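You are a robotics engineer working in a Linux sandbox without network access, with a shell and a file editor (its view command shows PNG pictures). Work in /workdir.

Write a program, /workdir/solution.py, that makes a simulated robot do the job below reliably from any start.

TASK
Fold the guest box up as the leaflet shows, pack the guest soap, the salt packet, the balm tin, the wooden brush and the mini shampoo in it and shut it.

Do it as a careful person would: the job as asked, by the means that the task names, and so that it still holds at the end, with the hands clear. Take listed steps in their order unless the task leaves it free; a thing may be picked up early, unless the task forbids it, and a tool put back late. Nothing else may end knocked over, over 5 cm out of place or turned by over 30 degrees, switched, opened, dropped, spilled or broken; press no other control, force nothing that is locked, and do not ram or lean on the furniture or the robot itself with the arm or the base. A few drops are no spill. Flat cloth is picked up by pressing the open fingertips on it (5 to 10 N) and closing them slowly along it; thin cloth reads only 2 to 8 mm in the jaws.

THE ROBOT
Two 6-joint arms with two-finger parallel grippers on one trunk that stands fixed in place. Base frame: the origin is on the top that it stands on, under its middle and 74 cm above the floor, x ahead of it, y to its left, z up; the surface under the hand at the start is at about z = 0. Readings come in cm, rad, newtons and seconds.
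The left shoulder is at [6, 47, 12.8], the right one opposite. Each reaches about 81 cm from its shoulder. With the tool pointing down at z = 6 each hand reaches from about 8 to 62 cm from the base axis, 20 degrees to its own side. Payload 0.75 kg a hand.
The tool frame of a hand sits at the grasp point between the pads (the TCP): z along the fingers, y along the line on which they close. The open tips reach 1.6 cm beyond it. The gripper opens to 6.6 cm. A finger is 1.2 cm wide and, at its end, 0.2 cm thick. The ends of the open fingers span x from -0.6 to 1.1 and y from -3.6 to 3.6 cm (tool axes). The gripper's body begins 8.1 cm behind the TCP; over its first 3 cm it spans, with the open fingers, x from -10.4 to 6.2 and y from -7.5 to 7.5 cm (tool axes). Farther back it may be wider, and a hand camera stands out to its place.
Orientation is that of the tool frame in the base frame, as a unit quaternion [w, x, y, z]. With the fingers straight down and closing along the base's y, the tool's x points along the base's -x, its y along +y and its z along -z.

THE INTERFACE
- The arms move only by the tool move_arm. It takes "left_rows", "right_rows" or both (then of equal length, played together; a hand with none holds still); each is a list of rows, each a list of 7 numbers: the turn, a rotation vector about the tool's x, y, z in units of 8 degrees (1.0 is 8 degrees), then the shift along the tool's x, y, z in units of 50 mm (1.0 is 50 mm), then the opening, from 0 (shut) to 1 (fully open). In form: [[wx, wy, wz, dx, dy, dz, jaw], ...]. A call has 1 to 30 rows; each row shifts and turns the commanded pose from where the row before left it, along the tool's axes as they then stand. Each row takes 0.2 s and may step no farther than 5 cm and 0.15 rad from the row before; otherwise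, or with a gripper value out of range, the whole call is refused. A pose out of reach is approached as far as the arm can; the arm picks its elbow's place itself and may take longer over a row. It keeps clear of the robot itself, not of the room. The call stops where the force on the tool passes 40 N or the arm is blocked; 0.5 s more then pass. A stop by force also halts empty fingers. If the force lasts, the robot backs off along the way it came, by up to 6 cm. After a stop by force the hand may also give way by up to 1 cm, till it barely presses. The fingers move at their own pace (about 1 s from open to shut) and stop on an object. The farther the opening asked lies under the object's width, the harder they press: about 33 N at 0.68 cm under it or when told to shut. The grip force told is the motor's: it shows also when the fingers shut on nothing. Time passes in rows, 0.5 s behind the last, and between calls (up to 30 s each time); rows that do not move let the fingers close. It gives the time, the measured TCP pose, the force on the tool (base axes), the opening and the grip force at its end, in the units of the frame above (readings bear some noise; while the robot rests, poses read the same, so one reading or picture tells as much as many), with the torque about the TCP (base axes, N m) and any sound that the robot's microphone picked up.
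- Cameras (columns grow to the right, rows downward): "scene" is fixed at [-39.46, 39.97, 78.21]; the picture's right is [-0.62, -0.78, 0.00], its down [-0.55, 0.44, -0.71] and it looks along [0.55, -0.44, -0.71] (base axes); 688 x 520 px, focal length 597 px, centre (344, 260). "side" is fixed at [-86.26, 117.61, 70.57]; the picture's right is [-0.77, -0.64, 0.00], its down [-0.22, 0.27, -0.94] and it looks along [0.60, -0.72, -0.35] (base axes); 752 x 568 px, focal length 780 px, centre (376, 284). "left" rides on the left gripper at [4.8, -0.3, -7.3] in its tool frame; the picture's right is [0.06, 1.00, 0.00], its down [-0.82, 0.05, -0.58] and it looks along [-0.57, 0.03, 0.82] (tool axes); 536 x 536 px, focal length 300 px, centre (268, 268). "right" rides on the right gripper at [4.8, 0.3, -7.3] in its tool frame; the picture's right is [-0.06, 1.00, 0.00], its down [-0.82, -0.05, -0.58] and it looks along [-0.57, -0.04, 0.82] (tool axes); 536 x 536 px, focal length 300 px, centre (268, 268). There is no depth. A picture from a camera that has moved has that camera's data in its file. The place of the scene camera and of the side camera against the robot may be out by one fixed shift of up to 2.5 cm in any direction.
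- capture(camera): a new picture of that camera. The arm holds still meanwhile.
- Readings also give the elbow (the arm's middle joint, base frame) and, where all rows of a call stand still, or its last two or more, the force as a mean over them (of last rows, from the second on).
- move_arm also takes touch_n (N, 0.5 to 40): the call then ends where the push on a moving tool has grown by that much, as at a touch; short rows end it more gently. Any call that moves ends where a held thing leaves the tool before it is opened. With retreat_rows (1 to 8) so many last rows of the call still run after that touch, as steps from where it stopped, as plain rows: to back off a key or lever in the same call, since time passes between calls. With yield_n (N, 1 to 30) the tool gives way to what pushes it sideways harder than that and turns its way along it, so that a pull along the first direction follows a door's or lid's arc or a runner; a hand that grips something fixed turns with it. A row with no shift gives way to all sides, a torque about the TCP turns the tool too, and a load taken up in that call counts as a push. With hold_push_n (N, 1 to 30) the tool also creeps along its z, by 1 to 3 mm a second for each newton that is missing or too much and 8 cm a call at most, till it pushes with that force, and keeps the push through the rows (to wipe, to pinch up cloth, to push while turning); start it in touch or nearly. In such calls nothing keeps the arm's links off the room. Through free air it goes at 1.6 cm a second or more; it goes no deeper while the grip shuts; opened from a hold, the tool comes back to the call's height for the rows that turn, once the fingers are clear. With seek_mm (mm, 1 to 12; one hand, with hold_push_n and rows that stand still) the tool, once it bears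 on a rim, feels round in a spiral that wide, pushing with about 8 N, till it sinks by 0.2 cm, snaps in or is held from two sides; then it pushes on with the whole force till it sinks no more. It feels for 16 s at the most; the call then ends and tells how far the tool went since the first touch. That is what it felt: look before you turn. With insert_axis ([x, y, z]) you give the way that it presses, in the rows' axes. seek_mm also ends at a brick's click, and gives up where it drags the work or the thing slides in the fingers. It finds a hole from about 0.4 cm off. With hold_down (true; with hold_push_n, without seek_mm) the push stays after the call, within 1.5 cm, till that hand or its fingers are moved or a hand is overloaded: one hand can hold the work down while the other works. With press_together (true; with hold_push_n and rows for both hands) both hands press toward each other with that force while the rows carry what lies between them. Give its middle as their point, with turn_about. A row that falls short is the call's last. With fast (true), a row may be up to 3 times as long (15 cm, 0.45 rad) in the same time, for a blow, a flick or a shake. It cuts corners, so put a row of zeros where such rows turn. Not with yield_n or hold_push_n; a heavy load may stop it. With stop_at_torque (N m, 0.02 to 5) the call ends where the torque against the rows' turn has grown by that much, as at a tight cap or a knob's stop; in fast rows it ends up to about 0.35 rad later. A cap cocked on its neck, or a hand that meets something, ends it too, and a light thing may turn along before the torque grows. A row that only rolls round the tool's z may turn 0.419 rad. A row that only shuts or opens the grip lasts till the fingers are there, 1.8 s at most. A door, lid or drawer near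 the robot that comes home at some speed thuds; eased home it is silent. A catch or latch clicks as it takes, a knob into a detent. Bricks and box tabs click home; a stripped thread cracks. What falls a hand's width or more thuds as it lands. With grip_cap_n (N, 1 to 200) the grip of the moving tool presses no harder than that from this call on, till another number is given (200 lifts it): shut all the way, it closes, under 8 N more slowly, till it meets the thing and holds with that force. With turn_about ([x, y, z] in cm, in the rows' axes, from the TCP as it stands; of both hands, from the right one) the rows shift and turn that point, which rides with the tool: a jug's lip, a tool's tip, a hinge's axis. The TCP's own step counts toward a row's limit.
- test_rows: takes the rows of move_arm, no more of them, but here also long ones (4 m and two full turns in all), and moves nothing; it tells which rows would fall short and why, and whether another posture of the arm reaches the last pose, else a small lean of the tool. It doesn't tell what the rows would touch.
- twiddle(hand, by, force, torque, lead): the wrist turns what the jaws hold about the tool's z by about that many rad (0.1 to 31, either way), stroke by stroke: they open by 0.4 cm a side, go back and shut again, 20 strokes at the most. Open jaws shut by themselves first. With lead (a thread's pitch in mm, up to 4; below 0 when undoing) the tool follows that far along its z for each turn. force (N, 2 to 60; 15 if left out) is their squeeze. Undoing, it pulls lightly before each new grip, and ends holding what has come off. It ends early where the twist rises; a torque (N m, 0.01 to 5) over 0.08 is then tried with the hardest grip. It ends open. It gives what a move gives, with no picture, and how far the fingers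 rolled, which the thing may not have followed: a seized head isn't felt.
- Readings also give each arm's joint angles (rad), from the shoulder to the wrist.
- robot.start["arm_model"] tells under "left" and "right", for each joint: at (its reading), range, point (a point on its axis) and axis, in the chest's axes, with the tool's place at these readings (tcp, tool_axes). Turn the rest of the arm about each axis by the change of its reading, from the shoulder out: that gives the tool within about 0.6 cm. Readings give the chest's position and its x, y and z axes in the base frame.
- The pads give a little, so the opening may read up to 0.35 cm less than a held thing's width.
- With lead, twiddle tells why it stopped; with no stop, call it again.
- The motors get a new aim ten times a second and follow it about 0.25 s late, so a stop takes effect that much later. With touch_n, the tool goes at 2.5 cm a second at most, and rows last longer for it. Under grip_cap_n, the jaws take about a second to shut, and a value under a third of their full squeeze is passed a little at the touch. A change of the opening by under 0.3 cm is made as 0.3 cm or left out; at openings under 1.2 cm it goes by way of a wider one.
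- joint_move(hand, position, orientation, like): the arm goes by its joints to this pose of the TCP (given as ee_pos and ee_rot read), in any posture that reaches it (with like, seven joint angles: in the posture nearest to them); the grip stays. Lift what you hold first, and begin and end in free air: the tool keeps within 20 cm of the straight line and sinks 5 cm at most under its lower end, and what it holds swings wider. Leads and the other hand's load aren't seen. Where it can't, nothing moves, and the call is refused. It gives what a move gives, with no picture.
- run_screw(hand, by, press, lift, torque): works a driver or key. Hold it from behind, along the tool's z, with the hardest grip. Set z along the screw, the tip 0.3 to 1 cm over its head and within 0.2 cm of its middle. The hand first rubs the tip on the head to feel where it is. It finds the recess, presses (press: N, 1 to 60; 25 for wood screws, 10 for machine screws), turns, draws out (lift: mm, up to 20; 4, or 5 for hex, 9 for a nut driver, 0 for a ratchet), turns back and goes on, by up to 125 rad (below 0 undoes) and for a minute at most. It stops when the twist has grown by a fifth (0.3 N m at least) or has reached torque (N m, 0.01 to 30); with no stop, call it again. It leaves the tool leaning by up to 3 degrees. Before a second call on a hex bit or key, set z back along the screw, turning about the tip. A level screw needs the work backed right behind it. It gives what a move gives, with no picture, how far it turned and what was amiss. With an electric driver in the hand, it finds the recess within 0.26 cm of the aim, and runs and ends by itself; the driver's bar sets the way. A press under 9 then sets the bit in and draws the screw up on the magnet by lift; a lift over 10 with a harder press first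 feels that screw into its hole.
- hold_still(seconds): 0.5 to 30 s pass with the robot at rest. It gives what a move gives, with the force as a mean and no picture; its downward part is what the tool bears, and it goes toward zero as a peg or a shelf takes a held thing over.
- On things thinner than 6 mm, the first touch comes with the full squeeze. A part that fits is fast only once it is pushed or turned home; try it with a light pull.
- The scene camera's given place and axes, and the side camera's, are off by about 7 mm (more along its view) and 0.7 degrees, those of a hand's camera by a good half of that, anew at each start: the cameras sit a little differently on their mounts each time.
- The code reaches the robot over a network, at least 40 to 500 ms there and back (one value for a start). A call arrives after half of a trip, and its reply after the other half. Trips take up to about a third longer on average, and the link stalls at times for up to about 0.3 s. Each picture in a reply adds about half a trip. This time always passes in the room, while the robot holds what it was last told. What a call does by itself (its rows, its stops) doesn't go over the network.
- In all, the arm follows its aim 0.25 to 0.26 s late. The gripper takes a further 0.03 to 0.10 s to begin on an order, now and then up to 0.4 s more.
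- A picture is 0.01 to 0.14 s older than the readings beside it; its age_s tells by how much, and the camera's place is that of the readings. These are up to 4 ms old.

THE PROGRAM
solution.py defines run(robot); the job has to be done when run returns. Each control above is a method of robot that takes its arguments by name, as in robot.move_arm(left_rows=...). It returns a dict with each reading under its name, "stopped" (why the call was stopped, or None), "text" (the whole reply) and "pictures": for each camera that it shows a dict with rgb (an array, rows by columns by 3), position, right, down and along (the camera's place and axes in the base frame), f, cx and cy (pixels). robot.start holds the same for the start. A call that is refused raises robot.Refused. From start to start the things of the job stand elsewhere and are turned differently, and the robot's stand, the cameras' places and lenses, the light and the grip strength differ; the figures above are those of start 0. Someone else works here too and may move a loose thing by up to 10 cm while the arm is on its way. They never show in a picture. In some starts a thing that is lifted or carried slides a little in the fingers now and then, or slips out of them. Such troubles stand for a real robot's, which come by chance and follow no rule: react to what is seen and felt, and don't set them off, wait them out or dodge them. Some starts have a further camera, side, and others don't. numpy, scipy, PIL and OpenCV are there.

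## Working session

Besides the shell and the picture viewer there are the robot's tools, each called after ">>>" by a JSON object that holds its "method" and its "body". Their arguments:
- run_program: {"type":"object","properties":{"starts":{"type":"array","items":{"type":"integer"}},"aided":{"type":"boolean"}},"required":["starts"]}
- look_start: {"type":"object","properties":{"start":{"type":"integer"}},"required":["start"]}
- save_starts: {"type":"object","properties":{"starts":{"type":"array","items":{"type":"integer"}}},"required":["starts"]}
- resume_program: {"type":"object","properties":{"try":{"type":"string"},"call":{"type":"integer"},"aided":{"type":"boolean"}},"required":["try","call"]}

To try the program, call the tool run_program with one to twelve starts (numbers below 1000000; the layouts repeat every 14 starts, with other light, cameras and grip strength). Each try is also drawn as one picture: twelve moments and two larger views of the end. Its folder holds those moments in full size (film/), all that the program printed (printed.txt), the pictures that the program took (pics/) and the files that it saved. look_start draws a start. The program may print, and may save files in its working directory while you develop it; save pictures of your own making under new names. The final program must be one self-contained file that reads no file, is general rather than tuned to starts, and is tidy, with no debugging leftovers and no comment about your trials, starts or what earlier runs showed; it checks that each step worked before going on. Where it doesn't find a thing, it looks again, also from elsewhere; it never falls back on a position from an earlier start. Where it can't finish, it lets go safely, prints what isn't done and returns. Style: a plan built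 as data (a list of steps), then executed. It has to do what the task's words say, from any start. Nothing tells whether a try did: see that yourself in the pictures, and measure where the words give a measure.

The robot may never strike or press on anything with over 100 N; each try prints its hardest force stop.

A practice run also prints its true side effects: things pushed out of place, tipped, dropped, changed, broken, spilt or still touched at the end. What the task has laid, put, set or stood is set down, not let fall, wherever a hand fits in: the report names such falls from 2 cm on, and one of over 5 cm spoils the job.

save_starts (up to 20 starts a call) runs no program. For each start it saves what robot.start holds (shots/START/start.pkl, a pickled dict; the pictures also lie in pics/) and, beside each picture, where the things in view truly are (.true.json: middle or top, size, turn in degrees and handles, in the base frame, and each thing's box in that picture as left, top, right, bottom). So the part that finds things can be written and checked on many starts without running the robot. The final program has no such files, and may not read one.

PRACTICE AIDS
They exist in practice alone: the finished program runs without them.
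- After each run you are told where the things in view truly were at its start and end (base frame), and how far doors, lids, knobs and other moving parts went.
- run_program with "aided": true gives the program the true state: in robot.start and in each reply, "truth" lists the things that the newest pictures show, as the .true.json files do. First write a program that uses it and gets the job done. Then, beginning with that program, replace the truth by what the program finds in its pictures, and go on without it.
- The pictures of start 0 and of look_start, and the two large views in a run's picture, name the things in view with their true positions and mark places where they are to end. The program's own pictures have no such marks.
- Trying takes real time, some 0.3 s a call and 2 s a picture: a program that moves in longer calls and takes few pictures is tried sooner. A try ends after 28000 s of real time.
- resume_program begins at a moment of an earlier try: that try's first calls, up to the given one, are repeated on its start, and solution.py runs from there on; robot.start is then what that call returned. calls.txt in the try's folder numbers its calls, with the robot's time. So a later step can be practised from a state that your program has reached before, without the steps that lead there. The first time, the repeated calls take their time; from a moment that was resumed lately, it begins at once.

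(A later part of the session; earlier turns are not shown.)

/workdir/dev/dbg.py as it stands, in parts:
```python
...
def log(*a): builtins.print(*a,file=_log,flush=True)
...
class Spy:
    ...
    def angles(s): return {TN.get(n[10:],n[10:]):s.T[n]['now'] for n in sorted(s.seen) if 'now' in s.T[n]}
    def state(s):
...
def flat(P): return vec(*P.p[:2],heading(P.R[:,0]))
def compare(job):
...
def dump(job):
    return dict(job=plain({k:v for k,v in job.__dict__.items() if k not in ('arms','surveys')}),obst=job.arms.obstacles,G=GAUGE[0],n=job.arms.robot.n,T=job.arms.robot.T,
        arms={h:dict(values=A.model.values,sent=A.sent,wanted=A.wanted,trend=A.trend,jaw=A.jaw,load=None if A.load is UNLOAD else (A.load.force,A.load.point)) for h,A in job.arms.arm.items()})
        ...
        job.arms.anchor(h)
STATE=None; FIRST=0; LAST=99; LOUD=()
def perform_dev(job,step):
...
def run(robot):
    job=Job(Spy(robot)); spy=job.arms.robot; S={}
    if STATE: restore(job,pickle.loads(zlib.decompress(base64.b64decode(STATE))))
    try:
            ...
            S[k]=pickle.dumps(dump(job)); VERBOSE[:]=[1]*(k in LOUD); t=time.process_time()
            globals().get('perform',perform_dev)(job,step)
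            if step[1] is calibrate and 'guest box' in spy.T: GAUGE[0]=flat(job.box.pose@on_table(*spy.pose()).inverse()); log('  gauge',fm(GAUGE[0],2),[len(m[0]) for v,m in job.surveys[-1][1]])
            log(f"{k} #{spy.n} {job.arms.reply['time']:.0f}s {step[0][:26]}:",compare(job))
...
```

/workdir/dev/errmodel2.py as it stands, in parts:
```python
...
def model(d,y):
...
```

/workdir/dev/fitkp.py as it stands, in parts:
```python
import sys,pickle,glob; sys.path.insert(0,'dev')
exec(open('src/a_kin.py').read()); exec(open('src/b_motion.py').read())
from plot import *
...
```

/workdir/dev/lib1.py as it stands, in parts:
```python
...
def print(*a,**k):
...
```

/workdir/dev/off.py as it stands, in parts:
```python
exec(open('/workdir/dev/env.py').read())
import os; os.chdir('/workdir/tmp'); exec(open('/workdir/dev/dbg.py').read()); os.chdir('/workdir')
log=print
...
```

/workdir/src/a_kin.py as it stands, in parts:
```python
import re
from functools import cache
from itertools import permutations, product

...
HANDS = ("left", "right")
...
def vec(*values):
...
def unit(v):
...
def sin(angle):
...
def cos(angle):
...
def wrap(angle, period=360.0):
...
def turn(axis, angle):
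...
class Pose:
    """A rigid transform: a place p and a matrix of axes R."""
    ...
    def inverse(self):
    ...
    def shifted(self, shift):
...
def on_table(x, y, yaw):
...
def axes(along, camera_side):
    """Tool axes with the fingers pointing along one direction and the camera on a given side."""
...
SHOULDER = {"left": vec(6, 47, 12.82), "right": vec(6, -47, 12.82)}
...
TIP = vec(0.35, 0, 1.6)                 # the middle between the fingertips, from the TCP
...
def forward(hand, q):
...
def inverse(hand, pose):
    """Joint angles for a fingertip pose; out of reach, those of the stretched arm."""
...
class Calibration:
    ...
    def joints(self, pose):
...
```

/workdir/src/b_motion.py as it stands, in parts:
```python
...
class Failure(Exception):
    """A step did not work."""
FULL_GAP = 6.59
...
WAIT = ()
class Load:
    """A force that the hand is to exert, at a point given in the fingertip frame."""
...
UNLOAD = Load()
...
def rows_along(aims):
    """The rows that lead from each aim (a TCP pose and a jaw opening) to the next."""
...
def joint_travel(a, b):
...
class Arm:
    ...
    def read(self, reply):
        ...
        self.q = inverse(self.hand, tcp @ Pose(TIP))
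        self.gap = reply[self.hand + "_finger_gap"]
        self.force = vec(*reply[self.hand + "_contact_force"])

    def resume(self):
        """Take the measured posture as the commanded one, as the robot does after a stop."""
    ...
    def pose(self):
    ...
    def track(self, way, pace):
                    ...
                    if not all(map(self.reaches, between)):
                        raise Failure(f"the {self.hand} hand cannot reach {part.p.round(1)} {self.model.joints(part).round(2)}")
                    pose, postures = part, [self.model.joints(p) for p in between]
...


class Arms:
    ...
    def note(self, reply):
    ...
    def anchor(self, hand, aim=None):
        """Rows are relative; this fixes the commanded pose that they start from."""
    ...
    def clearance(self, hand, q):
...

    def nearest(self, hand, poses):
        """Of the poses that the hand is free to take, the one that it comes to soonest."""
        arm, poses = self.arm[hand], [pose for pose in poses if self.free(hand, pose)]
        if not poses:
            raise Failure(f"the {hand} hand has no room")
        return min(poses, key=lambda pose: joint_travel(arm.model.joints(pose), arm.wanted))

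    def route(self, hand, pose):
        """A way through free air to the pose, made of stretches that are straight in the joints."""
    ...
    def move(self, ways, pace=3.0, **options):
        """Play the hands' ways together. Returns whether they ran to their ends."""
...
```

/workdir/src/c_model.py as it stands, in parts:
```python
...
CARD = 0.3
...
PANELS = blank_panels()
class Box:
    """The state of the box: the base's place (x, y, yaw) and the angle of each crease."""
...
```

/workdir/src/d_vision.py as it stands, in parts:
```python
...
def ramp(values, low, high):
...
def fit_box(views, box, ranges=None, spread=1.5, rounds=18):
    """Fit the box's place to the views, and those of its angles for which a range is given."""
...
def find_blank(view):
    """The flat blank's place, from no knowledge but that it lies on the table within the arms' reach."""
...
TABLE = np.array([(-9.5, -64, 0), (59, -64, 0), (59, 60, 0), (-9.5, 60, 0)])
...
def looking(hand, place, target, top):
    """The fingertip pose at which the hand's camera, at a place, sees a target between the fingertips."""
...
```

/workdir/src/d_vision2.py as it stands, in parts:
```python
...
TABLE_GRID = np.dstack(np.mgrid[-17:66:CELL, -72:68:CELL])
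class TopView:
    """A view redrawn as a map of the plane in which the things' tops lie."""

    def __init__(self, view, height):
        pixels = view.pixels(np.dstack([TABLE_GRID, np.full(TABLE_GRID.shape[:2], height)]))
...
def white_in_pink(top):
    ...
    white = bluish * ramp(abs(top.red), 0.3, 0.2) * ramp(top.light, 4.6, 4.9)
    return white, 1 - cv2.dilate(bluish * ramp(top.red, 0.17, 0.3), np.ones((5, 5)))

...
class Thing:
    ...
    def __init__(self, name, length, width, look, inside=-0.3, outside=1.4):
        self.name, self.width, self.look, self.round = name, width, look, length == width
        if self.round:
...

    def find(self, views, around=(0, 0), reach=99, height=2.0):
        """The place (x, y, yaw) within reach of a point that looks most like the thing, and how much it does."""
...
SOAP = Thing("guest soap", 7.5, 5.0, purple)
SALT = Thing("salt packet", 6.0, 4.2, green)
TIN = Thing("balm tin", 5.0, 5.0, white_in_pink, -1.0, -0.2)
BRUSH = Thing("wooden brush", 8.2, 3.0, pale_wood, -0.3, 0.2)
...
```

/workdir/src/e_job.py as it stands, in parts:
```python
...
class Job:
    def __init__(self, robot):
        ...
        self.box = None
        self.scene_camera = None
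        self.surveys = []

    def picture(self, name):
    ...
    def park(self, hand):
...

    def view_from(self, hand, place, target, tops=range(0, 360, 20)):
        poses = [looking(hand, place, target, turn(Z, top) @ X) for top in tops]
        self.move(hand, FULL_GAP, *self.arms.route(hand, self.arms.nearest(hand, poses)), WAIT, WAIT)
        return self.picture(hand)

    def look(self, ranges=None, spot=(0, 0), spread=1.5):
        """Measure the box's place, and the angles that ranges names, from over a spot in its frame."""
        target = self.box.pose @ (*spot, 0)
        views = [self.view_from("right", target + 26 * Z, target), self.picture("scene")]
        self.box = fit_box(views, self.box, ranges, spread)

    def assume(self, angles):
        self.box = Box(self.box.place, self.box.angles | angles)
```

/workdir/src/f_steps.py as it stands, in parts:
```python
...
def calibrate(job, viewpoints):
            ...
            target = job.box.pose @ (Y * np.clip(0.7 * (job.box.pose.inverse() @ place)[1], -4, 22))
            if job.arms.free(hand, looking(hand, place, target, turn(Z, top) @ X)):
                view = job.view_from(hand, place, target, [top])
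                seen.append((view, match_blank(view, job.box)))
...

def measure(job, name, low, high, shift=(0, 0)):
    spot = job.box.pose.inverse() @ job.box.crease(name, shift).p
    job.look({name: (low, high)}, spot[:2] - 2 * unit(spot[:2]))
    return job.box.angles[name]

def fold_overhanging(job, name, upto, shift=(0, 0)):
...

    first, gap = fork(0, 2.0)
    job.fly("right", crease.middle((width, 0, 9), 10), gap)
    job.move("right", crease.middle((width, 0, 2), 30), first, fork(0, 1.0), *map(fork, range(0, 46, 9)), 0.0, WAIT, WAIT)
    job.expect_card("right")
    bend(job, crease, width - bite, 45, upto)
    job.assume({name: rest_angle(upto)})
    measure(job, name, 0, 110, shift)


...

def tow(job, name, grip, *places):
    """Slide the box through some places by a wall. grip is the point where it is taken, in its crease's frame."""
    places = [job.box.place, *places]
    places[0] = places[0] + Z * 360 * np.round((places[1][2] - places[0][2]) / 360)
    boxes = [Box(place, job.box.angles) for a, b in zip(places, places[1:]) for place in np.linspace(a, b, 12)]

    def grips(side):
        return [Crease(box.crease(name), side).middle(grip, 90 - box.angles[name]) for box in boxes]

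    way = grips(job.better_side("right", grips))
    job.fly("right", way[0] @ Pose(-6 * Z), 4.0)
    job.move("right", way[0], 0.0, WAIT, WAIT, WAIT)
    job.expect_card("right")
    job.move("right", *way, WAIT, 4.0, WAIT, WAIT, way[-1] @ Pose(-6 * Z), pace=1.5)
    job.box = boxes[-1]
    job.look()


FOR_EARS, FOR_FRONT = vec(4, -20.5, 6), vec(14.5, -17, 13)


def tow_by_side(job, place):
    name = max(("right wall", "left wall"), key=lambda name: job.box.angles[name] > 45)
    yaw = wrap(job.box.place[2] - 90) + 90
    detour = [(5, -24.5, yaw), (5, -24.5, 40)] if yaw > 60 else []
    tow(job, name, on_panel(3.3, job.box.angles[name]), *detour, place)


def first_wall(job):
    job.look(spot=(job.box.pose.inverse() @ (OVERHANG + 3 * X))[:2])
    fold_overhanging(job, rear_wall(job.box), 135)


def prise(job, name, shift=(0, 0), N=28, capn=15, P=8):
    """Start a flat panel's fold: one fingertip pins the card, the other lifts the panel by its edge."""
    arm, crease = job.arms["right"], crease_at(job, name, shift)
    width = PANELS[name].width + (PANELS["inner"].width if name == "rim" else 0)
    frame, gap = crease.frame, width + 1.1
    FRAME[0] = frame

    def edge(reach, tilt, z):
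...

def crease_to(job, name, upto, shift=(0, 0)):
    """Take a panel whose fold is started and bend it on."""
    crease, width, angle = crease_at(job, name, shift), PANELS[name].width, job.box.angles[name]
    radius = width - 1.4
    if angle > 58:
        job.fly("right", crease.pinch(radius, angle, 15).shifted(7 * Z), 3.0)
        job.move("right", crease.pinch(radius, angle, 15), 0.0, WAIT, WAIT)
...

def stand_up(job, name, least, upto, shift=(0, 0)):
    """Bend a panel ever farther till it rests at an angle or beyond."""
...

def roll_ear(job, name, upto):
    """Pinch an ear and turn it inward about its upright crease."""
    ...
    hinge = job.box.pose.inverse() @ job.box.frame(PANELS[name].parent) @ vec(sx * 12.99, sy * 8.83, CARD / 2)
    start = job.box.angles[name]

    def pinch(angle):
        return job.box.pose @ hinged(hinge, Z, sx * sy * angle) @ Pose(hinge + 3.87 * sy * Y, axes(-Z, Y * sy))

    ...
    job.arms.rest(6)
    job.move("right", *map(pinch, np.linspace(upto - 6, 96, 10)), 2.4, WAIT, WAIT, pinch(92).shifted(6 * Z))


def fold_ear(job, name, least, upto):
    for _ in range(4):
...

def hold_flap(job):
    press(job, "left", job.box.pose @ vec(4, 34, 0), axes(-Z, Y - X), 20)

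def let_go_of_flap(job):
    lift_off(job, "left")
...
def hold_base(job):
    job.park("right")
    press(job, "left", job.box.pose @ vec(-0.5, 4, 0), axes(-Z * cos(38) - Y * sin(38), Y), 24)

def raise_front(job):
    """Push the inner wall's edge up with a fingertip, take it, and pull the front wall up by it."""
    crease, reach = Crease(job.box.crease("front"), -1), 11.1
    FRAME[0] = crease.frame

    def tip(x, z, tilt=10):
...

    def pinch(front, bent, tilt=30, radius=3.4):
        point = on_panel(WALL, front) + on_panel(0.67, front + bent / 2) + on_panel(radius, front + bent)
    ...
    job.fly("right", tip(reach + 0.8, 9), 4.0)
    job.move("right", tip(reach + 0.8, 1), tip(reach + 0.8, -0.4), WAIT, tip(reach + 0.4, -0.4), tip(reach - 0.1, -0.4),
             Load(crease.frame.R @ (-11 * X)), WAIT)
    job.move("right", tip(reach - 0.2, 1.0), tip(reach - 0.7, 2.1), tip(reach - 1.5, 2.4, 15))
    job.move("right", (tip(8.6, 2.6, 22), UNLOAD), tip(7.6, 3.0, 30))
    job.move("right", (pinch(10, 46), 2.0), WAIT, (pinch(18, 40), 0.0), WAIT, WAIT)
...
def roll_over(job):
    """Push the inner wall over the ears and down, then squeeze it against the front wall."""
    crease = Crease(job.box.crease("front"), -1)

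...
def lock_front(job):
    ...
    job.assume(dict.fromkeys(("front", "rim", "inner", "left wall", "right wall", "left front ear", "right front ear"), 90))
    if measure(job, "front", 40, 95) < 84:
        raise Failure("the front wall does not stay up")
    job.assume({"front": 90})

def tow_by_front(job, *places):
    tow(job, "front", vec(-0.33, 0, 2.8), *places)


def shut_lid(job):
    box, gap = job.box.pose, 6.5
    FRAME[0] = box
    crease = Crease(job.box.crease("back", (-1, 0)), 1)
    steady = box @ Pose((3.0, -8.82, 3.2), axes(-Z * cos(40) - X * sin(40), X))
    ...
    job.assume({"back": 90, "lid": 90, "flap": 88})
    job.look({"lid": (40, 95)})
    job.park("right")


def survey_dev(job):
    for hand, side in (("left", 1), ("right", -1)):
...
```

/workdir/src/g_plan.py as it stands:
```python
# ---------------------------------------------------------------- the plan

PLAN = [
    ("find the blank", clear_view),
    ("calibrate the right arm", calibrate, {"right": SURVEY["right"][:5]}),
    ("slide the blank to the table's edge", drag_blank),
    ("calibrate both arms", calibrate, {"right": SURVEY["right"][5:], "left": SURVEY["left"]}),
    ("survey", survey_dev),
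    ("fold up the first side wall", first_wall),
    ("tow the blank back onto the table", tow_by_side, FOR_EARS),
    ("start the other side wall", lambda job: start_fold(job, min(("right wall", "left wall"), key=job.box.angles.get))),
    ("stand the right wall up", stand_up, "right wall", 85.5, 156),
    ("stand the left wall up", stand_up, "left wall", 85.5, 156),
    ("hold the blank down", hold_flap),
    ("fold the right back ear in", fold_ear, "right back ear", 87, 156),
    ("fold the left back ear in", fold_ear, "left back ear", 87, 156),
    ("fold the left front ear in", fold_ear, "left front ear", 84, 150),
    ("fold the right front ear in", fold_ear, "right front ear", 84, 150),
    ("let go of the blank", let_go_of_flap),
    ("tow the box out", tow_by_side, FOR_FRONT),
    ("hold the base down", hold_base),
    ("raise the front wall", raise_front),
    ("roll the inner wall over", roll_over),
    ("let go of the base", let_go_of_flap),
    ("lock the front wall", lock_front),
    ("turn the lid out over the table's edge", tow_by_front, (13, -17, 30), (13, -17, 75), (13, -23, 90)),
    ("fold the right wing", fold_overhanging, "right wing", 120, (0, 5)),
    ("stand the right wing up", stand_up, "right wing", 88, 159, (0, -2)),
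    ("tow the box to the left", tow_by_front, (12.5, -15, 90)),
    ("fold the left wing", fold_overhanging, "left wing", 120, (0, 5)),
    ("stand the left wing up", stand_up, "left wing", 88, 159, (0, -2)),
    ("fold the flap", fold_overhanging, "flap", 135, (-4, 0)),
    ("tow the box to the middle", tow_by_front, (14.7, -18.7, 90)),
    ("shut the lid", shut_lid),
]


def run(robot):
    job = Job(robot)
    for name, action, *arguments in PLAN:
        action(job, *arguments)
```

View /workdir/tmp/a.png

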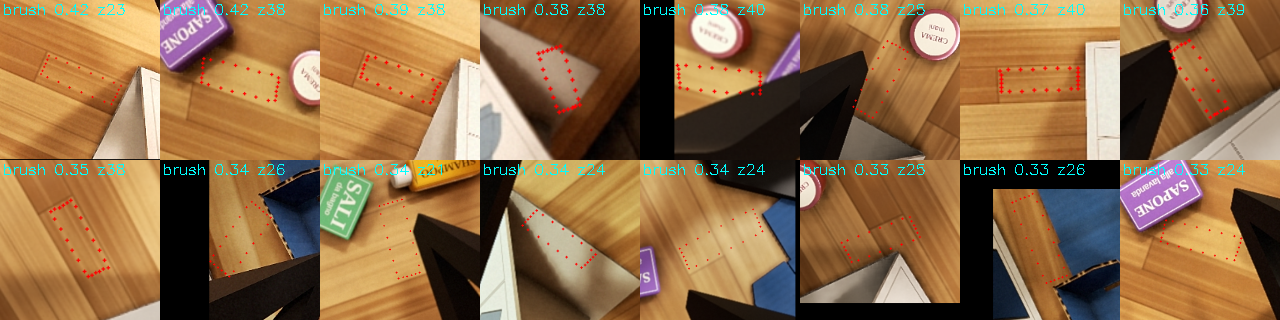

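```bash
cd /workdir && python3 - <<'E'
def sub(f,*pairs):
    s=open(f).read()
    for a,b in pairs:
        assert s.count(a)==1,(f,a,s.count(a)); s=s.replace(a,b)
    open(f,'w').write(s)
def cut(f,a,b,new):
    s=open(f).read(); i=s.index(a); j=s.index(b,i) if b else len(s); open(f,'w').write(s[:i]+new+s[j:])
open('dev/ed.py','w').write('''def sub(f,*pairs):
    f='/workdir/'+f; s=open(f).read()
    for a,b in pairs:
        assert s.count(a)==1,(f,a,s.count(a)); s=s.replace(a,b)
    open(f,'w').write(s)
def cut(f,a,b,new):
    f='/workdir/'+f; s=open(f).read(); i=s.index(a); j=s.index(b,i) if b else len(s); open(f,'w').write(s[:i]+new+s[j:])
''')
sub('src/d_vision2.py',('ramp(top.red, 0.17, 0.3)','ramp(top.red, 0.14, 0.26)'),('def __init__(self, view, height):','def __init__(self, view, height=2.1):'),
 ('self.name, self.width, self.look, self.round = name, width, look, length == width','self.name, self.length, self.width, self.look, self.round = name, length, width, look, length == width'))
cut('src/d_vision2.py','    def find(','SOAP =','''    def find(self, tops, around=(0, 0), reach=99, apart_from=()):
        """The place (x, y, yaw) within reach of a point that looks most like the thing, and how much it does."""
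        maps = [(*self.look(top), top.shown) for top in tops]
        yaws = np.arange(0, 180, 6)
        for stride, tie in ((3, 0), (1, 0.04)):
            grid = TABLE_GRID[::stride, ::stride]
            near = np.all((abs(grid - around) < reach) & (grid > TABLE[0, :2]) & (grid < TABLE[2, :2]), axis=2)
            for spot in apart_from:
                near &= np.linalg.norm(grid - spot, axis=2) > 5
            cells = stride * np.argwhere(near) @ (TABLE_GRID.shape[1], 1)
            scores = np.array([self.match(maps, cells, yaw) for yaw in yaws])
            turns, places = np.argwhere(scores >= scores.max() - tie)[:None if tie else 1].T
            around, yaw = TABLE_GRID.reshape(-1, 2)[cells[places]].mean(0), yaws[turns].mean()
            reach, yaws = 1, yaw + np.arange(-15, 16)
        return vec(*around, yaw), scores.max()


''')
sub('src/b_motion.py',('''    def nearest(self, hand, poses):
        """Of the poses that the hand is free to take, the one that it comes to soonest."""
        arm, poses = self.arm[hand], [pose for pose in poses if self.free(hand, pose)]
        if not poses:
            raise Failure(f"the {hand} hand has no room")
        return min(poses, key=lambda pose: joint_travel(arm.model.joints(pose), arm.wanted))
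''','''    def allows(self, hand, pose):
        """Whether the robot's own guard against meeting itself lets the hand take the pose."""
        arm = self.arm[hand]
        aims = [(forward(hand, q) @ Pose(-TIP), arm.jaw) for q in np.linspace(arm.sent, arm.model.joints(pose), 10)]
        return not re.search(r"short: row[^(]*9", self.robot.test_rows(**{hand + "_rows": rows_along(aims)})["text"])

    def nearest(self, hand, choices):
        """From the first list of poses in which any is free, the one that the hand comes to soonest."""
        arm = self.arm[hand]
        for poses in choices:
            poses = [pose for pose in poses if self.free(hand, pose, 1.8)]
            if poses:
                return min(poses, key=lambda pose: joint_travel(arm.model.joints(pose), arm.wanted))
        raise Failure(f"the {hand} hand has no room")
'''),
(' {self.model.joints(part).round(2)}',''),
('''        self.gap = reply[self.hand + "_finger_gap"]
''','''        self.gap, self.squeeze = reply[self.hand + "_finger_gap"], reply[self.hand + "_grasp_force"]
'''))
cut('src/e_job.py','    def view_from',None,'''    def view_from(self, hand, place, target, tops=range(0, 360, 20)):
        """A picture of a target from a place, or from as near to that as there is room."""
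        shifts = sorted(product(range(-16, 17, 4), range(-16, 17, 4), (0, 6)), key=np.linalg.norm)
        choices = ([looking(hand, vec(*shift) + place, target, turn(Z, top) @ X) for top in tops] for shift in shifts)
        self.move(hand, FULL_GAP, *self.arms.route(hand, self.arms.nearest(hand, choices)), WAIT, WAIT)
        return self.picture(hand)

    def assume(self, angles):
        self.box = Box(self.box.place, self.box.angles | angles)

    def look(self, spot=(0, 0), spread=1.5):
        """Measure the box's place, and the angles that are in doubt, from over a spot in its frame."""
        target = self.box.pose @ (*spot, 0)
        views = [self.view_from("right", target + 26 * Z, target), self.picture("scene")]
        self.box, self.doubt = fit_box(views, self.box, self.doubt, spread), {}

    def withdraw(self, hand):
        """Set down or let go what the hand holds, and draw the hand back."""
        arm = self.arms[hand]
        arm.resume()
        self.arms.anchor(hand)
        if arm.gap > 1.8 and arm.squeeze > 5 and arm.jaw == 0:
            self.arms.move({hand: [arm.goal.shifted(Z * (0.7 - arm.goal.p[2]))]}, pace=0.3, touch_n=10)
            self.arms.anchor(hand)
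        back = arm.goal @ Pose(-5 * Z)
        way = takewhile(arm.reaches, (back, back.shifted(5 * Z))) if arm.goal.p[2] < 14 else ()
        self.arms.move({hand: [min(FULL_GAP, arm.gap + 1.5), WAIT, WAIT, *way]}, grip_cap_n=200)
        self.arms.anchor(hand)

    def recover(self):
        """After a step has failed: free the hands, except one that holds the box down, and look anew."""
        free = [hand for hand in HANDS if hand == "right" or self.arms[hand].load is UNLOAD]
        for hand in free:
            self.withdraw(hand)
        for hand in free:
            self.park(hand)
        if self.box is None or not (self.doubt or any(self.box.angles.values())):
            self.box = find_blank(self.picture("scene"))
        else:
            self.box = fit_box([self.picture("scene")], self.box, spread=4)
            self.look()


''')
sub('src/e_job.py',('''        self.scene_camera = None
        self.surveys = []
''','''        self.doubt = {}                 # the creases that have been worked since the last look, with their ranges
        self.scene_camera = None
        self.surveys = []               # the pictures for the calibration
        self.overview = {}              # TopViews of the table, by the spot looked at
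'''))
sub('src/a_kin.py',('permutations, product','permutations, product, takewhile'))
F='src/f_steps.py'
sub(F,('''            if job.arms.free(hand, looking(hand, place, target, turn(Z, top) @ X)):
''','''            if job.arms.free(hand, looking(hand, place, target, turn(Z, top) @ X)):
'''),
('''def measure(job, name, low, high, shift=(0, 0)):
    spot = job.box.pose.inverse() @ job.box.crease(name, shift).p
    job.look({name: (low, high)}, spot[:2] - 2 * unit(spot[:2]))
''','''def measure(job, name, expected, shift=(0, 0), inward=2):
    spot = (job.box.pose.inverse() @ job.box.crease(name, shift).p)[:2]
    job.assume({name: expected})
    job.look(spot - inward * unit(spot))
'''),
('''    first, gap = fork(0, 2.0)
''','''    first, gap = fork(0, 2.0)
    job.doubt[name] = 0, 110
'''),
('''    job.assume({name: rest_angle(upto)})
    measure(job, name, 0, 110, shift)
''','''    measure(job, name, rest_angle(upto), shift)
'''))
cut(F,'def tow(job','def crease_to','''def tow(job, name, grip, *places):
    """Slide the box through some places by a wall. grip is the point where it is taken, in its crease's frame."""
    places = [job.box.place, *places]
    places[0] = places[0] + Z * 360 * np.round((places[1][2] - places[0][2]) / 360)
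    boxes = [Box(place, job.box.angles) for a, b in zip(places, places[1:]) for place in np.linspace(a, b, 12)]

    def grips(side):
        return [Crease(box.crease(name), side).middle(grip, 90 - box.angles[name]) for box in boxes]

    way = grips(job.better_side("right", grips))
    job.fly("right", way[0] @ Pose(-6 * Z), 4.0)
    job.move("right", way[0], 0.0, WAIT, WAIT, WAIT)
    job.expect_card("right")
    job.move("right", *way, WAIT, 4.0, WAIT, WAIT, way[-1] @ Pose(-6 * Z), pace=1.5)
    job.box = boxes[-1]
    job.look()


def tow_to(job, name, grip, goal, via=()):
    """Tow the box till it lies at the goal, aiming past it by what it lagged."""
    aim = vec(*goal)
    for attempt in range(4):
        miss = vec(*(goal - job.box.place)[:2], wrap(goal[2] - job.box.place[2]))
        if np.linalg.norm(miss / (1, 1, 4)) < 0.8 + 0.2 * attempt:
            return
        if np.linalg.norm(miss / (1, 1, 4)) < 2:
            aim = goal + 0.4 * miss
        tow(job, name, grip, *(place for place in via if (place[2] - job.box.place[2]) * (goal[2] - place[2]) > 0), aim)
    raise Failure("the box does not follow the hand")


AT_EDGE, FOR_EARS, FOR_FRONT = vec(1, -20.5, 5), vec(4.5, -20.5, 6), vec(14.7, -16.8, 13)
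FOR_WING, FOR_PACKING, FOR_LID = vec(13, -23, 90), vec(12.5, -15, 90), vec(14.7, -18.7, 90)


def tow_by_side(job, goal):
    name = max(("right wall", "left wall"), key=lambda name: job.box.angles[name] > 45)
    job.box = Box((*job.box.place[:2], wrap(job.box.place[2] - 90) + 90), job.box.angles)
    yaw = job.box.place[2]
    tow_to(job, name, on_panel(3.3, job.box.angles[name]), goal, [(5, -24.5, yaw - 1), (5, -24.5, 40)] if yaw > 60 else [])


def tow_by_front(job, goal):
    tow_to(job, "front", vec(-0.33, 0, 2.8), goal, [(13, -17, 30), (13, -17, 75)])


def fold_rear_walls(job):
    """Fold the side wall that overhangs. If it is the right one, turn the blank round for the left one."""
    job.look((job.box.pose.inverse() @ (OVERHANG + 3 * X))[:2])
    if rear_wall(job.box) == "right wall":
        start_fold(job, "right wall", 135)
    if job.box.angles["right wall"] > STARTED:
        tow_by_side(job, AT_EDGE)
    start_fold(job, "left wall", 135)


def prise(job, name, shift):
    """Start a flat panel's fold: one fingertip pins the card, the other lifts the panel by its edge."""
    arm, crease, width = job.arms["right"], crease_at(job, name, shift), PANELS[name].width
    frame, gap = crease.frame, width + 1.1

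    def edge(reach, tilt, z):
        return crease.outer(vec(width + reach, 0, z), tilt, gap)

    job.doubt[name] = 0, 60
    job.fly("right", edge(0.7, 7, 9), gap)
    table = touch_down(job, "right", edge(0.7, 7, 0))
    job.move("right", *(edge(reach, 7, table - 0.12) for reach in (0.4, 0.1, -0.2)), edge(-0.2, 2.4, table - 0.22), WAIT)
    gap = arm.gap
    pin = (frame.inverse() @ arm.pose).p - X * gap / 2 + Z * 0.12
    inner = arm.pose.R.T @ frame.R @ (-X * gap / 2)
    push = frame.R @ vec(-8, 0, -22)
    job.move("right", crease.inner(pin, 2.4, gap), Load(push, inner / 2), width - 0.8, WAIT, grip_cap_n=15)
    gap = arm.gap
    pin[0] = (frame.inverse() @ arm.pose).p[0] - gap / 2
    way = [crease.inner(pin - Z * 0.2 * sin(tilt), tilt, gap + tilt / 46 * 0.7) for tilt in range(-2, -47, -4)]
    job.move("right", (way[0], Load(push, inner)), *way[1:], *[WAIT] * 17)
    job.move("right", (way[-1].shifted(0.5 * Z), FULL_GAP, UNLOAD), way[-2].shifted(0.8 * Z), way[5].shifted(1.3 * Z),
             way[5].shifted(3 * Z), way[2].shifted(9 * Z), grip_cap_n=200)
    measure(job, name, 20, shift, inward=9)


STARTED = 21                            # from this angle on, a finger fits under a panel


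def start_fold(job, name, upto=None, shift=(0, 0)):
    """Begin a fold: over the table's edge, up to an angle, or else by prising."""
    for aside in (0, 0, 1, -1, 2, -2):
        if job.box.angles[name] > STARTED:
            return
        if upto:
            fold_overhanging(job, name, upto, shift)
        else:
            if job.box.place[0] < 0.5:
                tow_by_side(job, FOR_EARS)
            prise(job, name, (0, aside))
    raise Failure(f"the {name} does not come up")


''')
sub(F,('''    radius = width - 1.4
''','''    radius = width - 1.4
    job.doubt[name] = 15, 125
'''),('''    job.assume({name: rest_angle(upto)})
    return measure(job, name, 40, 125, shift)
''','''    measure(job, name, rest_angle(upto), shift)
'''),
('''    start = job.box.angles[name]

''','''    start = job.box.angles[name]
    job.doubt[name] = -12, 120

'''),('''pinch(92).shifted(6 * Z))
''','''pinch(92).shifted(6 * Z))
    measure(job, name, 88)
'''))
cut(F,'def stand_up','def roll_ear','')
cut(F,'def fold_ear','def hold_flap','''def square_up(job, how, name, least, upto, *more):
    """Bend a panel ever farther till it rests at an angle or beyond."""
    for attempt in range(5):
        missing = least - attempt * (attempt > 1) - job.box.angles[name]
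        if missing < 0:
            return
        upto = min(166, upto + (1.5 * missing + 1) * (attempt > 0))
        how(job, name, upto, *more)
    raise Failure(f"the {name} springs back")


''')
sub(F,('def let_go_of_flap','def let_go'),('vec(-0.5, 4, 0)','vec(0.5, 4, 0)'),
('''Crease(job.box.crease("front"), -1), 11.1
    FRAME[0] = crease.frame
''','''Crease(job.box.crease("front", (1.5, 0)), -1), 11.1
'''),('tilt=30, radius=3.4','tilt=27, radius=3.4'),('tip(7.6, 3.0, 30)','tip(7.6, 3.0, 27)'),
('''    job.move("right", tip(reach + 0.8, 1), tip(reach + 0.8, -0.4), WAIT, tip(reach + 0.4, -0.4), tip(reach - 0.1, -0.4),
             Load(crease.frame.R @ (-11 * X)), WAIT)
''','''    table = touch_down(job, "right", tip(reach + 0.8, 0)) - 0.1
    job.move("right", tip(reach + 0.4, table), tip(reach - 0.1, table), Load(crease.frame.R @ (-11 * X)), WAIT)
'''),('crease = Crease(job.box.crease("front"), -1)','crease = Crease(job.box.crease("front", (0.7, 0)), -1)'),
('''    if measure(job, "front", 40, 95) < 84:
''','''    job.doubt["front"] = 40, 95
    if measure(job, "front", 90) < 84:
'''),('    FRAME[0] = box\n',''),('''    job.look({"lid": (40, 95)})
''','''    job.doubt["lid"] = 40, 95
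    job.look()
'''),('''def tow_by_front(job, *places):
    tow(job, "front", vec(-0.33, 0, 2.8), *places)


''',''))
cut(F,'def survey_dev',None,'')
s=open(F).read(); i=s.index('def shut_lid'); open(F,'w').write(s[:i]); open('src/f_steps3.py','w').write('# ---------------------------------------------------------------- shutting\n\n'+s[i:])
open('src/f_steps2.py','w').write('''# ---------------------------------------------------------------- packing

SPOTS = [(16, 24), (32, -44), (36, 26), (22, -56), (22, 4), (2, 22), (28, 44), (50, 24), (46, -44), (13, -15), (24, -28),
         (0, -30), (48, 46), (0, 8)]
SEEN = 0.48                             # a match above this is the thing itself


def look_down(job, spot, height):
    """Gives the hand on the spot's side of the table, and its TopView from over the spot."""
    hand, other = HANDS if spot[1] > -7 else HANDS[::-1]
    if np.linalg.norm(job.arms[other].goal.p[:2] - spot) < 35:
        job.park(other)
    return hand, TopView(job.view_from(hand, (*spot, height), (*spot, 1)))


def locate(job, thing, last_seen=()):
    """Search for a thing. Gives a hand that is now over it, and its place as that hand sees it."""
    searched = []

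    def likely_spots():
        yield from last_seen
        for _ in range(2):
            for spot in [None] * bool(job.overview) + [spot for spot in SPOTS if spot not in job.overview]:
                if spot:
                    job.overview[spot] = look_down(job, spot, 37)[1]
                place, match = thing.find(job.overview.values(), apart_from=searched)
                if match > 0.38:
                    yield place[:2]
            job.overview.clear()

    for spot in likely_spots():
        for _ in range(3):
            hand, top = look_down(job, spot, 23)
            place, match = thing.find([top], spot, 14)
            if match > SEEN and np.linalg.norm(place[:2] - spot) < 3:
                return hand, place
            searched.append(spot)
            if match < 0.4 or np.linalg.norm(place[:2] - spot) < 1:
                break
            spot = place[:2]
    raise Failure(f"the {thing.name} is not to be seen")


def choose_grip(job, hand, thing, place, goal):
    """The fingertip poses for taking a thing and for setting it down, as upright as there is room for."""
    for lean, tilt in product((0, 10, 18, 26), (15, 25, 8) if hand == "left" else (0, 15, -15, 25)):
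        tool = axes(-Z * cos(tilt) - X * sin(tilt), X)
        put = goal @ on_table(0, 0, 0 if hand == "left" else 180) @ Pose((0.55 + CARD) * Z, tool)
        height = max(0.55, 0.25 + (thing.width / 2 + 0.8) * sin(lean))
        takes = [on_table(*place + Z * yaw) @ Pose(height * Z, turn(X, side * lean) @ tool).shifted(Y * side * sin(lean) * 0.3)
                 for yaw in range(0, 360, 20 if thing.round else 180) for side in (1, -1)]
        takes = [take for take in takes if job.arms.free(hand, take, 0.5) and job.arms.free(hand, take.shifted(8 * Z), 0.5)]
        takes.sort(key=lambda take: abs(job.arms[hand].model.joints(take)[5])
                   - min(4, job.arms.clearance(hand, job.arms[hand].model.joints(take))))
        for take in takes if job.arms.free(hand, put, 0.3) else ():
            if job.arms.allows(hand, take.shifted(0.4 * unit((SHOULDER[hand] - take.p) * (1, 1, 0)))):
                return take, put
    raise Failure(f"there is no room to take the {thing.name}")


def carry(job, hand, thing, take, put):
    """Bring a thing into the box. Gives the spots at which it may be afterward."""
    arm = job.arms[hand]

    def held():
        return abs(arm.gap - thing.width) < 0.9

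    job.fly(hand, take.shifted(8 * Z), min(FULL_GAP, thing.width + 1.8))
    job.move(hand, take.shifted(2.5 * Z))
    job.move(hand, take, WAIT, 0.0, WAIT, WAIT, take.shifted(2 * Z), pace=0.7)
    if not held():
        job.move(hand, take.shifted(0.3 * Z), FULL_GAP, WAIT, take.shifted(8 * Z))
        return [take.p[:2]]
    job.move(hand, take.shifted(8 * Z))
    job.fly(hand, put.shifted(7.5 * Z))
    if not held():
        return np.linspace(put.p[:2], take.p[:2], 4)
    job.move(hand, put.shifted(2.5 * Z), WAIT)
    if not job.arms.move({hand: [put.shifted(-0.15 * Z), WAIT]}, pace=0.5):
        job.arms.anchor(hand)
    job.move(hand, arm.gap + 0.8, WAIT, arm.goal.shifted(Z), put.shifted(9 * Z))
    return [put.p[:2]]


def pack(job, thing, slot):
    """Lay a thing at its slot in the box, lengthwise along the front wall."""
    goal, last_seen = job.box.pose @ Pose((*slot, 0)), ()
    for _ in range(6):
        hand, place = locate(job, thing, last_seen)
        askew = 0 if thing.round else abs(wrap(place[2] - job.box.place[2], 180))
        if np.linalg.norm(place[:2] - goal.p[:2]) < 1.2 and askew < 15:
            return
        job.park(HANDS[hand == "left"])
        last_seen = carry(job, hand, thing, *choose_grip(job, hand, thing, place, goal))
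    raise Failure(f"the {thing.name} does not stay in its place")


''')
open('src/g_plan.py','w').write('''# ---------------------------------------------------------------- the plan

PLAN = [
    ("find the blank", clear_view),
    ("calibrate the right arm", calibrate, {"right": SURVEY["right"][:5]}),
    ("slide the blank to the table's edge", drag_blank),
    ("calibrate both arms", calibrate, {"right": SURVEY["right"][5:], "left": SURVEY["left"]}),
    ("fold up the left wall", fold_rear_walls),
    ("tow the blank back onto the table", tow_by_side, FOR_EARS),
    ("prise up the right wall", start_fold, "right wall"),
    ("stand the right wall up", square_up, crease_to, "right wall", 85.5, 157),
    ("stand the left wall up", square_up, crease_to, "left wall", 85.5, 157),
    ("hold the blank down", hold_flap),
    ("fold the right back ear in", square_up, roll_ear, "right back ear", 87, 156),
    ("fold the left back ear in", square_up, roll_ear, "left back ear", 87, 156),
    ("fold the left front ear in", square_up, roll_ear, "left front ear", 84, 150),
    ("fold the right front ear in", square_up, roll_ear, "right front ear", 84, 150),
    ("let go of the blank", let_go),
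    ("tow the box out", tow_by_side, FOR_FRONT),
    ("hold the base down", hold_base),
    ("raise the front wall", raise_front),
    ("roll the inner wall over", roll_over),
    ("let go of the base", let_go),
    ("lock the front wall", lock_front),
    ("turn the lid out over the table's edge", tow_by_front, FOR_WING),
    ("fold the right wing", start_fold, "right wing", 120, (0, 5)),
    ("stand the right wing up", square_up, crease_to, "right wing", 88, 159, (0, -2)),
    ("tow the box to the left", tow_by_front, FOR_PACKING),
    ("fold the left wing", start_fold, "left wing", 120, (0, 5)),
    ("stand the left wing up", square_up, crease_to, "left wing", 88, 159, (0, -2)),
    ("fold the flap", start_fold, "flap", 135, (-4, 0)),
    ("pack the guest soap", pack, SOAP, (-4.0, -3.1)),
    ("pack the salt packet", pack, SALT, (4.2, -3.5)),
    ("pack the balm tin", pack, TIN, (-5.5, 2.6)),
    ("pack the wooden brush", pack, BRUSH, (1.6, 6.0)),
    ("pack the mini shampoo", pack, SHAMPOO, (2.8, 1.5)),
    ("tow the box to the middle", tow_by_front, FOR_LID),
    ("shut the lid", shut_lid),
]
ATTEMPTS = 4


def perform(job, step):
    """Do a step; if it fails, recover and try it again. Returns whether it got done."""
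    name, action, *arguments = step
    for attempt in range(ATTEMPTS):
        try:
            if attempt:
                job.recover()
            action(job, *arguments)
            return True
        except (Failure, job.arms.robot.Refused) as problem:
            print(f"{name}: {problem}")
    return False


def run(robot):
    job = Job(robot)
    for index, step in enumerate(PLAN):
        if not perform(job, step):
            print("Not done:", "; ".join(name for name, *_ in PLAN[index:]))
            for hand in HANDS:
                with suppress(Failure, robot.Refused):
                    job.withdraw(hand)
            return
''')
sub('src/a_kin.py',('from functools','from contextlib import suppress\nfrom functools'))
sub('dev/dbg.py',("not in ('arms','surveys')","not in ('arms','surveys','overview')"),
("            globals().get('perform',perform_dev)(job,step)\n","            if not perform(job,step): raise Failure('gave up')\n"),
("def fm(","def print(*a): log('  >>',*a,f'#{SPY[0].n}',SPY[0].state()); builtins.print(*a)\nSPY=[None]\ndef fm("),
("spy=job.arms.robot; S={}","spy=SPY[0]=job.arms.robot; S={}"),
("STATE=None;",'''def after(name,note):
    f=globals()[name]
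    def g(job,*a,**k):
        r=f(job,*a,**k); log('   ',name,f'#{job.arms.robot.n}',note(job,r,*a)); return r
    globals()[name]=g
    for i,s in enumerate(PLAN): PLAN[i]=tuple(g if e is f else e for e in s)
def thing_truth(job,th,frame=None):
    t=job.arms.robot.T.get(th.name)
    if not t: return ''
    e=flat((frame or job.box.pose).inverse()@on_table(*GAUGE[0])@on_table(*t['centre'][:2],t['yaw']))
    return f"true {fm(e[:2])} {wrap(e[2],180):.0f}"+(f" tilt {t['tilt']} z {t['centre'][2]}" if t['tilt'] else '')
after('prise',lambda job,r,*a:compare(job))
after('locate',lambda job,r,th,*a:f"{r[0]} {fm(r[1])} "+thing_truth(job,th,on_table(*r[1])))
after('carry',lambda job,r,h,th,take,put:f"z {fm(take.R[2],2)} n{len(r)} "+thing_truth(job,th))
STATE=None;'''))
E
dev/mk 089_start2 29 --first 28 --loud 28,31
```

```text
resume 089_start2 call 270
```

>>> {"method": "resume_program", "body": {"try": "089_start2", "call": 270, "aided": true}}

```text
start 2: the program ran to its end; ended at 1094 s after 133 calls; force stops 0; side effects: none; picture: runs/095_start2/film.png
truly, at the start (base frame, cm): guest box middle [10.4, -22.3, 0.2], turned 37.0 degrees; guest soap middle [36.4, -51.0, 1.1], turned 17.0 degrees; guest box inside top [10.3, -22.1, 0.3], turned 37.0 degrees; salt packet middle [29.4, 37.9, 1.1], turned -19.0 degrees; balm tin middle [21.6, -50.4, 1.0], turned 171.0 degrees; wooden brush middle [8.1, 33.4, 1.1], turned -156.0 degrees; mini shampoo middle [7.3, 18.3, 1.1], turned -63.0 degrees; guest box leaflet middle [40.2, 0.5, 13.3], turned -94.0 degrees; guest box right back ear middle [13.2, -5.5, 0.2], turned to 0.0 degrees (shut 90.0, open 0.0); guest box right side middle [20.2, -14.9, 0.2], turned to 0.0 degrees (shut 90.0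, open 0.0); guest box inner wall middle [21.1, -36.5, 0.2], turned to -0.0 degrees (shut 90.0, open 0.0); guest box wall top middle [19.3, -34.1, 0.2], turned to -0.0 degrees (shut 90.0, open 0.0); guest box right lid wing middle [5.3, 3.3, 0.2], turned to 0.0 degrees (shut 90.0, open 0.0); guest box right front ear middle [27.3, -24.3, 0.2], turned to -0.0 degrees (shut 90.0, open 0.0); guest box front wall middle [17.5, -31.7, 0.2], turned to -0.0 degrees (shut 90.0, open 0.0); guest box back wall middle [3.3, -12.8, 0.2], turned to -0.0 degrees (shut 90.0, open 0.0)
truly, at the end (base frame, cm): guest box middle [12.9, -14.7, 0.2], turned 89.0 degrees; guest soap middle [16.2, -18.8, 1.4], turned 89.0 degrees; guest box inside top [12.7, -14.7, 0.3], turned 89.0 degrees; salt packet middle [16.4, -10.6, 1.4], turned -91.0 degrees; balm tin middle [10.1, -19.7, 1.3], turned -116.0 degrees; wooden brush middle [8.1, 33.4, 1.1], turned -156.0 degrees; mini shampoo middle [12.3, 22.3, 1.1], turned -16.0 degrees; guest box left side middle [12.7, -24.4, 2.8], turned to 89.3 degrees (shut 90.0, open 0.0); guest box wall top middle [21.8, -14.9, 5.5], turned to 89.1 degrees (shut 90.0, open 0.0); guest box right side middle [13.1, -5.0, 2.8], turned to 89.3 degrees (shut 90.0, open 0.0); guest box inner wall middle [21.4, -14.9, 2.9], turned to 90.1 degrees (shut 90.0, open 0.0); guest box front wall middle [22.1, -14.9, 2.8], turned to 89.5 degrees (shut 90.0, open 0.0); guest box left back ear middle [4.0, -21.3, 2.8], turned to 89.9 degrees (shut 90.0, open 0.0); guest box right back ear middle [4.2, -7.8, 2.8], turned to 89.6 degrees (shut 90.0, open 0.0); guest box right lid wing middle [-10.4, -5.1, 2.2], turned to 90.1 degrees (shut 90.0, open 0.0); guest box leaflet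 middle [40.2, 0.5, 13.3], turned -94.0 degrees
truly, parts that move: guest box right back ear turns from 90 (shut) to 0 (open) degrees: 0 at the start, 0 to 89.7 on the way, 89.6 at the end; guest box right side turns from 90 (shut) to 0 (open) degrees: 0 at the start, 0 to 89.3 on the way, 89.3 at the end; guest box inner wall turns from 90 (shut) to 0 (open) degrees: -0 at the start, -0 to 90.2 on the way, 90.1 at the end; guest box wall top turns from 90 (shut) to 0 (open) degrees: -0 at the start, -0 to 90.3 on the way, 89.1 at the end; guest box right lid wing turns from 90 (shut) to 0 (open) degrees: 0 at the start, 0 to 90.1 on the way, 90.1 at the end; guest box right front ear turns from 90 (shut) to 0 (open) degrees: -0 at the start, -0 to -0 on the way, -0 at the end; guest box front wall turns from 90 (shut) to 0 (open) degrees: -0 at the start, -0 to 89.5 on the way, 89.5 at the end; guest box back wall turns from 90 (shut) to 0 (open) degrees: -0 at the start, -0.9 to -0 on the way, 0 at the end
pack the wooden brush: there is no room to take the wooden brush
pack the wooden brush: there is no room to take the wooden brush
pack the wooden brush: there is no room to take the wooden brush
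pack the wooden brush: there is no room to take the wooden brush
```

```bash
cd /workdir && dev/lg | cut -c1-150
```

```text
runs/095_start2/
  #273 l at 16.6 24.1 27.3 err -0.0 0.1 0.2 F 0 -0 1 gap 6.6 0 | 12.9 -14.7 88.8 LBE=90 LW=93 LS=89 LF=68 RBE=90 RW=90 RS=89
  #275 r at 32.3 -43.1 27.2 err 0.1 0.3 0.1 F 0 2 2 gap 6.59 0 | 12.9 -14.7 88.8 FW=90 IW=90 WT=89
  #277 r at 36.4 -50.2 13.2 err 0.1 0.2 0.1 F 1 -0 2 gap 6.59 0 | 12.9 -14.7 88.8 
    locate #278 right 36.2 -51.0 16.9 true -0.2 -0.3 -0
  #279 l at 17.9 31.4 36.5 err -0.1 -0.1 -0.2 F -1 -0 -1 gap 6.6 0 | 12.9 -14.7 88.6 
  #281 r at 36.2 -51.0 8.5 err -0.0 0.0 -0.1 F 3 -1 0 gap 6.59 0 | 12.9 -14.7 88.6 
  #282 r at 36.2 -50.9 3.0 err 0.1 0.1 -0.0 F 1 -1 2 gap 6.59 0 | 12.9 -14.7 88.6 
  #283 r at 36.2 -51.1 2.4 err 0.0 -0.0 -0.2 F 0 0 -2 gap 0.0 20 | 12.9 -14.7 88.6 
  #284 r at 36.4 -51.1 8.5 err 0.2 -0.1 -0.1 F 0 0 -2 gap 6.57 0 | 12.9 -14.7 88.6 
    carry #284 z 0.00 0.00 -1.00 n1 true -44.7 -20.3 -67
  #285 r at 36.6 -50.5 13.1 err -0.1 0.1 0.1 F -4 0 -1 gap 6.57 0 | 12.9 -14.7 88.6 
  #287 r at 33.0 -58.9 12.9 err 0.1 -0.0 -0.1 F 4 1 0 gap 6.57 0 | 12.9 -14.7 89.0 
    locate #288 right 32.1 -59.7 21.4 true -0.2 -0.1 0
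  #289 l at 17.9 31.4 36.8 err -0.1 -0.1 0.2 F 1 0 0 gap 6.6 0 | 12.9 -14.7 89.0 
  #291 r at 32.2 -59.7 8.6 err 0.1 -0.0 0.0 F 3 -1 0 gap 6.57 0 | 12.9 -14.7 89.0 
  #292 r at 32.3 -59.8 3.4 err 0.2 -0.1 0.3 F 1 -1 1 gap 6.57 0 | 12.9 -14.7 89.0 
  #293 r at 32.1 -59.7 2.4 err -0.0 0.0 -0.1 F -1 -1 -3 gap 4.91 30 | 12.9 -14.7 89.0 
  #294 r at 32.1 -59.7 8.3 err -0.0 -0.0 -0.2 F 0 -0 -4 gap 4.91 29 | 12.9 -14.7 89.0 
  #295 r at 15.7 -19.0 8.3 err -0.1 -0.2 -0.0 F 1 0 -0 gap 4.91 29 | 12.9 -14.7 88.8 
  #296 r at 15.6 -18.8 3.4 err -0.2 0.1 0.1 F 0 0 0 gap 4.91 30 | 12.9 -14.7 88.8 
  #297 r at 15.7 -18.8 1.0 err -0.1 0.0 0.3 F -2 -2 20 gap 4.91 30 | 12.9 -14.7 88.8 
  #298 r at 15.6 -18.9 9.7 err -0.2 -0.1 -0.2 F -1 -0 -2 gap 5.72 0 | 12.9 -14.7 88.8 
    carry #298 z 0.00 0.00 -1.00 n1 true -4.2 -3.1 -0
  #299 r at 15.5 -18.3 13.2 err -0.0 -0.0 0.1 F 0 -3 0 gap 6.6 0 | 12.9 -14.7 88.8 
    locate #300 right 15.5 -18.8 88.4 true -0.2 -0.3 0
28 #300 921s pack the guest soap: d 0.10 0.13 0.31 LW-2 | 12.9 -14.7 88.8 
    locate #302 left 29.5 37.7 160.6 true -0.4 -0.0 -0
    carry #312 z -0.26 0.00 -0.97 n1 true 4.1 -3.5 -0
    locate #315 right 16.2 -10.8 89.5 true 0.0 -0.2 -1
29 #315 962s pack the salt packet: d 0.14 0.13 0.16  | 12.9 -14.7 88.9 
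    locate #317 right 21.2 -50.5 55.3 true -0.0 -0.1 -65
    carry #329 z 0.00 0.00 -1.00 n1 true -5.1 2.6 -25
    locate #331 right 9.9 -19.8 90.6 true -0.0 -0.1 -27
30 #331 994s pack the balm tin: d 0.14 0.13 0.16 LW-2 | 12.9 -14.7 88.9 LFE=90
  #332 l at 8.6 32.8 13.1 err 0.0 -0.1 0.1 F -0 -0 2 gap 6.6 0 | 12.9 -14.7 88.9 
    locate #333 left 8.0 33.3 24.1 true 0.4 -0.2 -1
  #334 r at 18.2 -32.0 36.6 err -0.1 0.2 -0.0 F 0 1 -2 gap 6.6 0 | 12.9 -14.7 88.9 
  >> pack the wooden brush: there is no room to take the wooden brush #340 | 12.9 -14.7 88.9 
  #342 l at 10.2 31.6 22.5 err 0.1 0.0 -0.2 F 0 -1 -1 gap 6.6 0 | 12.9 -14.7 88.9 
  #345 r at 18.1 -32.1 36.8 err -0.0 -0.0 -0.0 F 0 -0 -1 gap 6.6 0 | 12.9 -14.7 88.9 
  #347 l at 18.1 31.4 36.5 err 0.1 -0.1 -0.1 F 0 -0 -2 gap 6.6 0 | 12.9 -14.7 88.9 
  #348 r at 18.3 -32.1 36.7 err 0.1 0.0 0.1 F 0 1 3 gap 6.6 0 | 12.9 -14.7 88.9 
  #350 r at 13.4 -15.1 16.0 err 0.0 -0.2 -0.1 F 0 -1 1 gap 6.6 0 | 12.9 -14.7 88.9 
  #353 l at 8.8 32.9 13.1 err 0.2 -0.0 0.1 F 0 0 1 gap 6.6 0 | 12.9 -14.7 88.9 
    locate #354 left 8.1 33.3 24.1 true 0.4 -0.2 -1
  #355 r at 18.2 -32.3 36.5 err -0.1 -0.1 -0.1 F 0 1 -2 gap 6.6 0 | 12.9 -14.7 88.9 
  >> pack the wooden brush: there is no room to take the wooden brush #361 | 12.9 -14.7 88.9 
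  #363 l at 10.2 31.8 22.6 err -0.1 0.0 -0.0 F -1 -1 -2 gap 6.6 0 | 12.9 -14.7 88.9 
  #366 r at 18.1 -32.3 36.7 err -0.0 0.0 -0.0 F 0 1 0 gap 6.6 0 | 12.9 -14.7 88.9 
  #368 l at 17.9 31.5 36.4 err -0.1 0.1 -0.2 F 1 -1 -2 gap 6.6 0 | 12.9 -14.7 88.8 
  #369 r at 18.1 -32.3 36.7 err -0.2 -0.2 0.1 F -0 -1 -1 gap 6.6 0 | 12.9 -14.7 88.8 
  #371 r at 13.5 -14.7 16.1 err 0.0 0.2 0.0 F 0 -0 1 gap 6.6 0 | 12.9 -14.7 88.9 
  #374 l at 8.8 32.8 13.0 err 0.2 -0.1 -0.1 F 1 -0 2 gap 6.6 0 | 12.9 -14.7 88.9 
    locate #375 left 8.1 33.3 24.4 true 0.4 -0.2 -1
  #376 r at 18.1 -31.9 36.5 err -0.1 0.2 -0.1 F 0 1 -2 gap 6.6 0 | 12.9 -14.7 88.9 
  >> pack the wooden brush: there is no room to take the wooden brush #382 | 12.9 -14.7 88.9 
  #384 l at 10.3 31.7 22.4 err 0.0 0.2 -0.1 F -0 0 -2 gap 6.6 0 | 12.9 -14.7 88.9 
  #387 r at 18.0 -32.1 36.7 err -0.0 -0.1 0.0 F -1 -1 -3 gap 6.6 0 | 12.9 -14.7 88.9 
  #389 l at 18.2 31.2 36.4 err 0.2 -0.3 -0.3 F -0 -0 -2 gap 6.6 0 | 12.9 -14.7 88.9 
  #390 r at 18.3 -32.2 36.6 err 0.0 -0.1 0.0 F 0 2 2 gap 6.6 0 | 12.9 -14.7 88.9 
  #392 r at 13.5 -14.6 16.2 err -0.1 0.2 0.1 F 0 -2 2 gap 6.6 0 | 12.9 -14.7 88.9 
  #395 l at 8.7 32.7 13.0 err 0.0 -0.2 -0.1 F 0 0 3 gap 6.6 0 | 12.9 -14.7 88.9 
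    locate #396 left 8.1 33.3 24.3 true 0.4 -0.2 -1
  #397 r at 18.1 -31.9 36.6 err -0.1 0.2 -0.0 F -0 0 -2 gap 6.6 0 | 12.9 -14.7 88.9 
  >> pack the wooden brush: there is no room to take the wooden brush #403 | 12.9 -14.7 88.9 
FAIL 31 pack the wooden brush #403 gave up | 12.9 -14.7 88.9 
```

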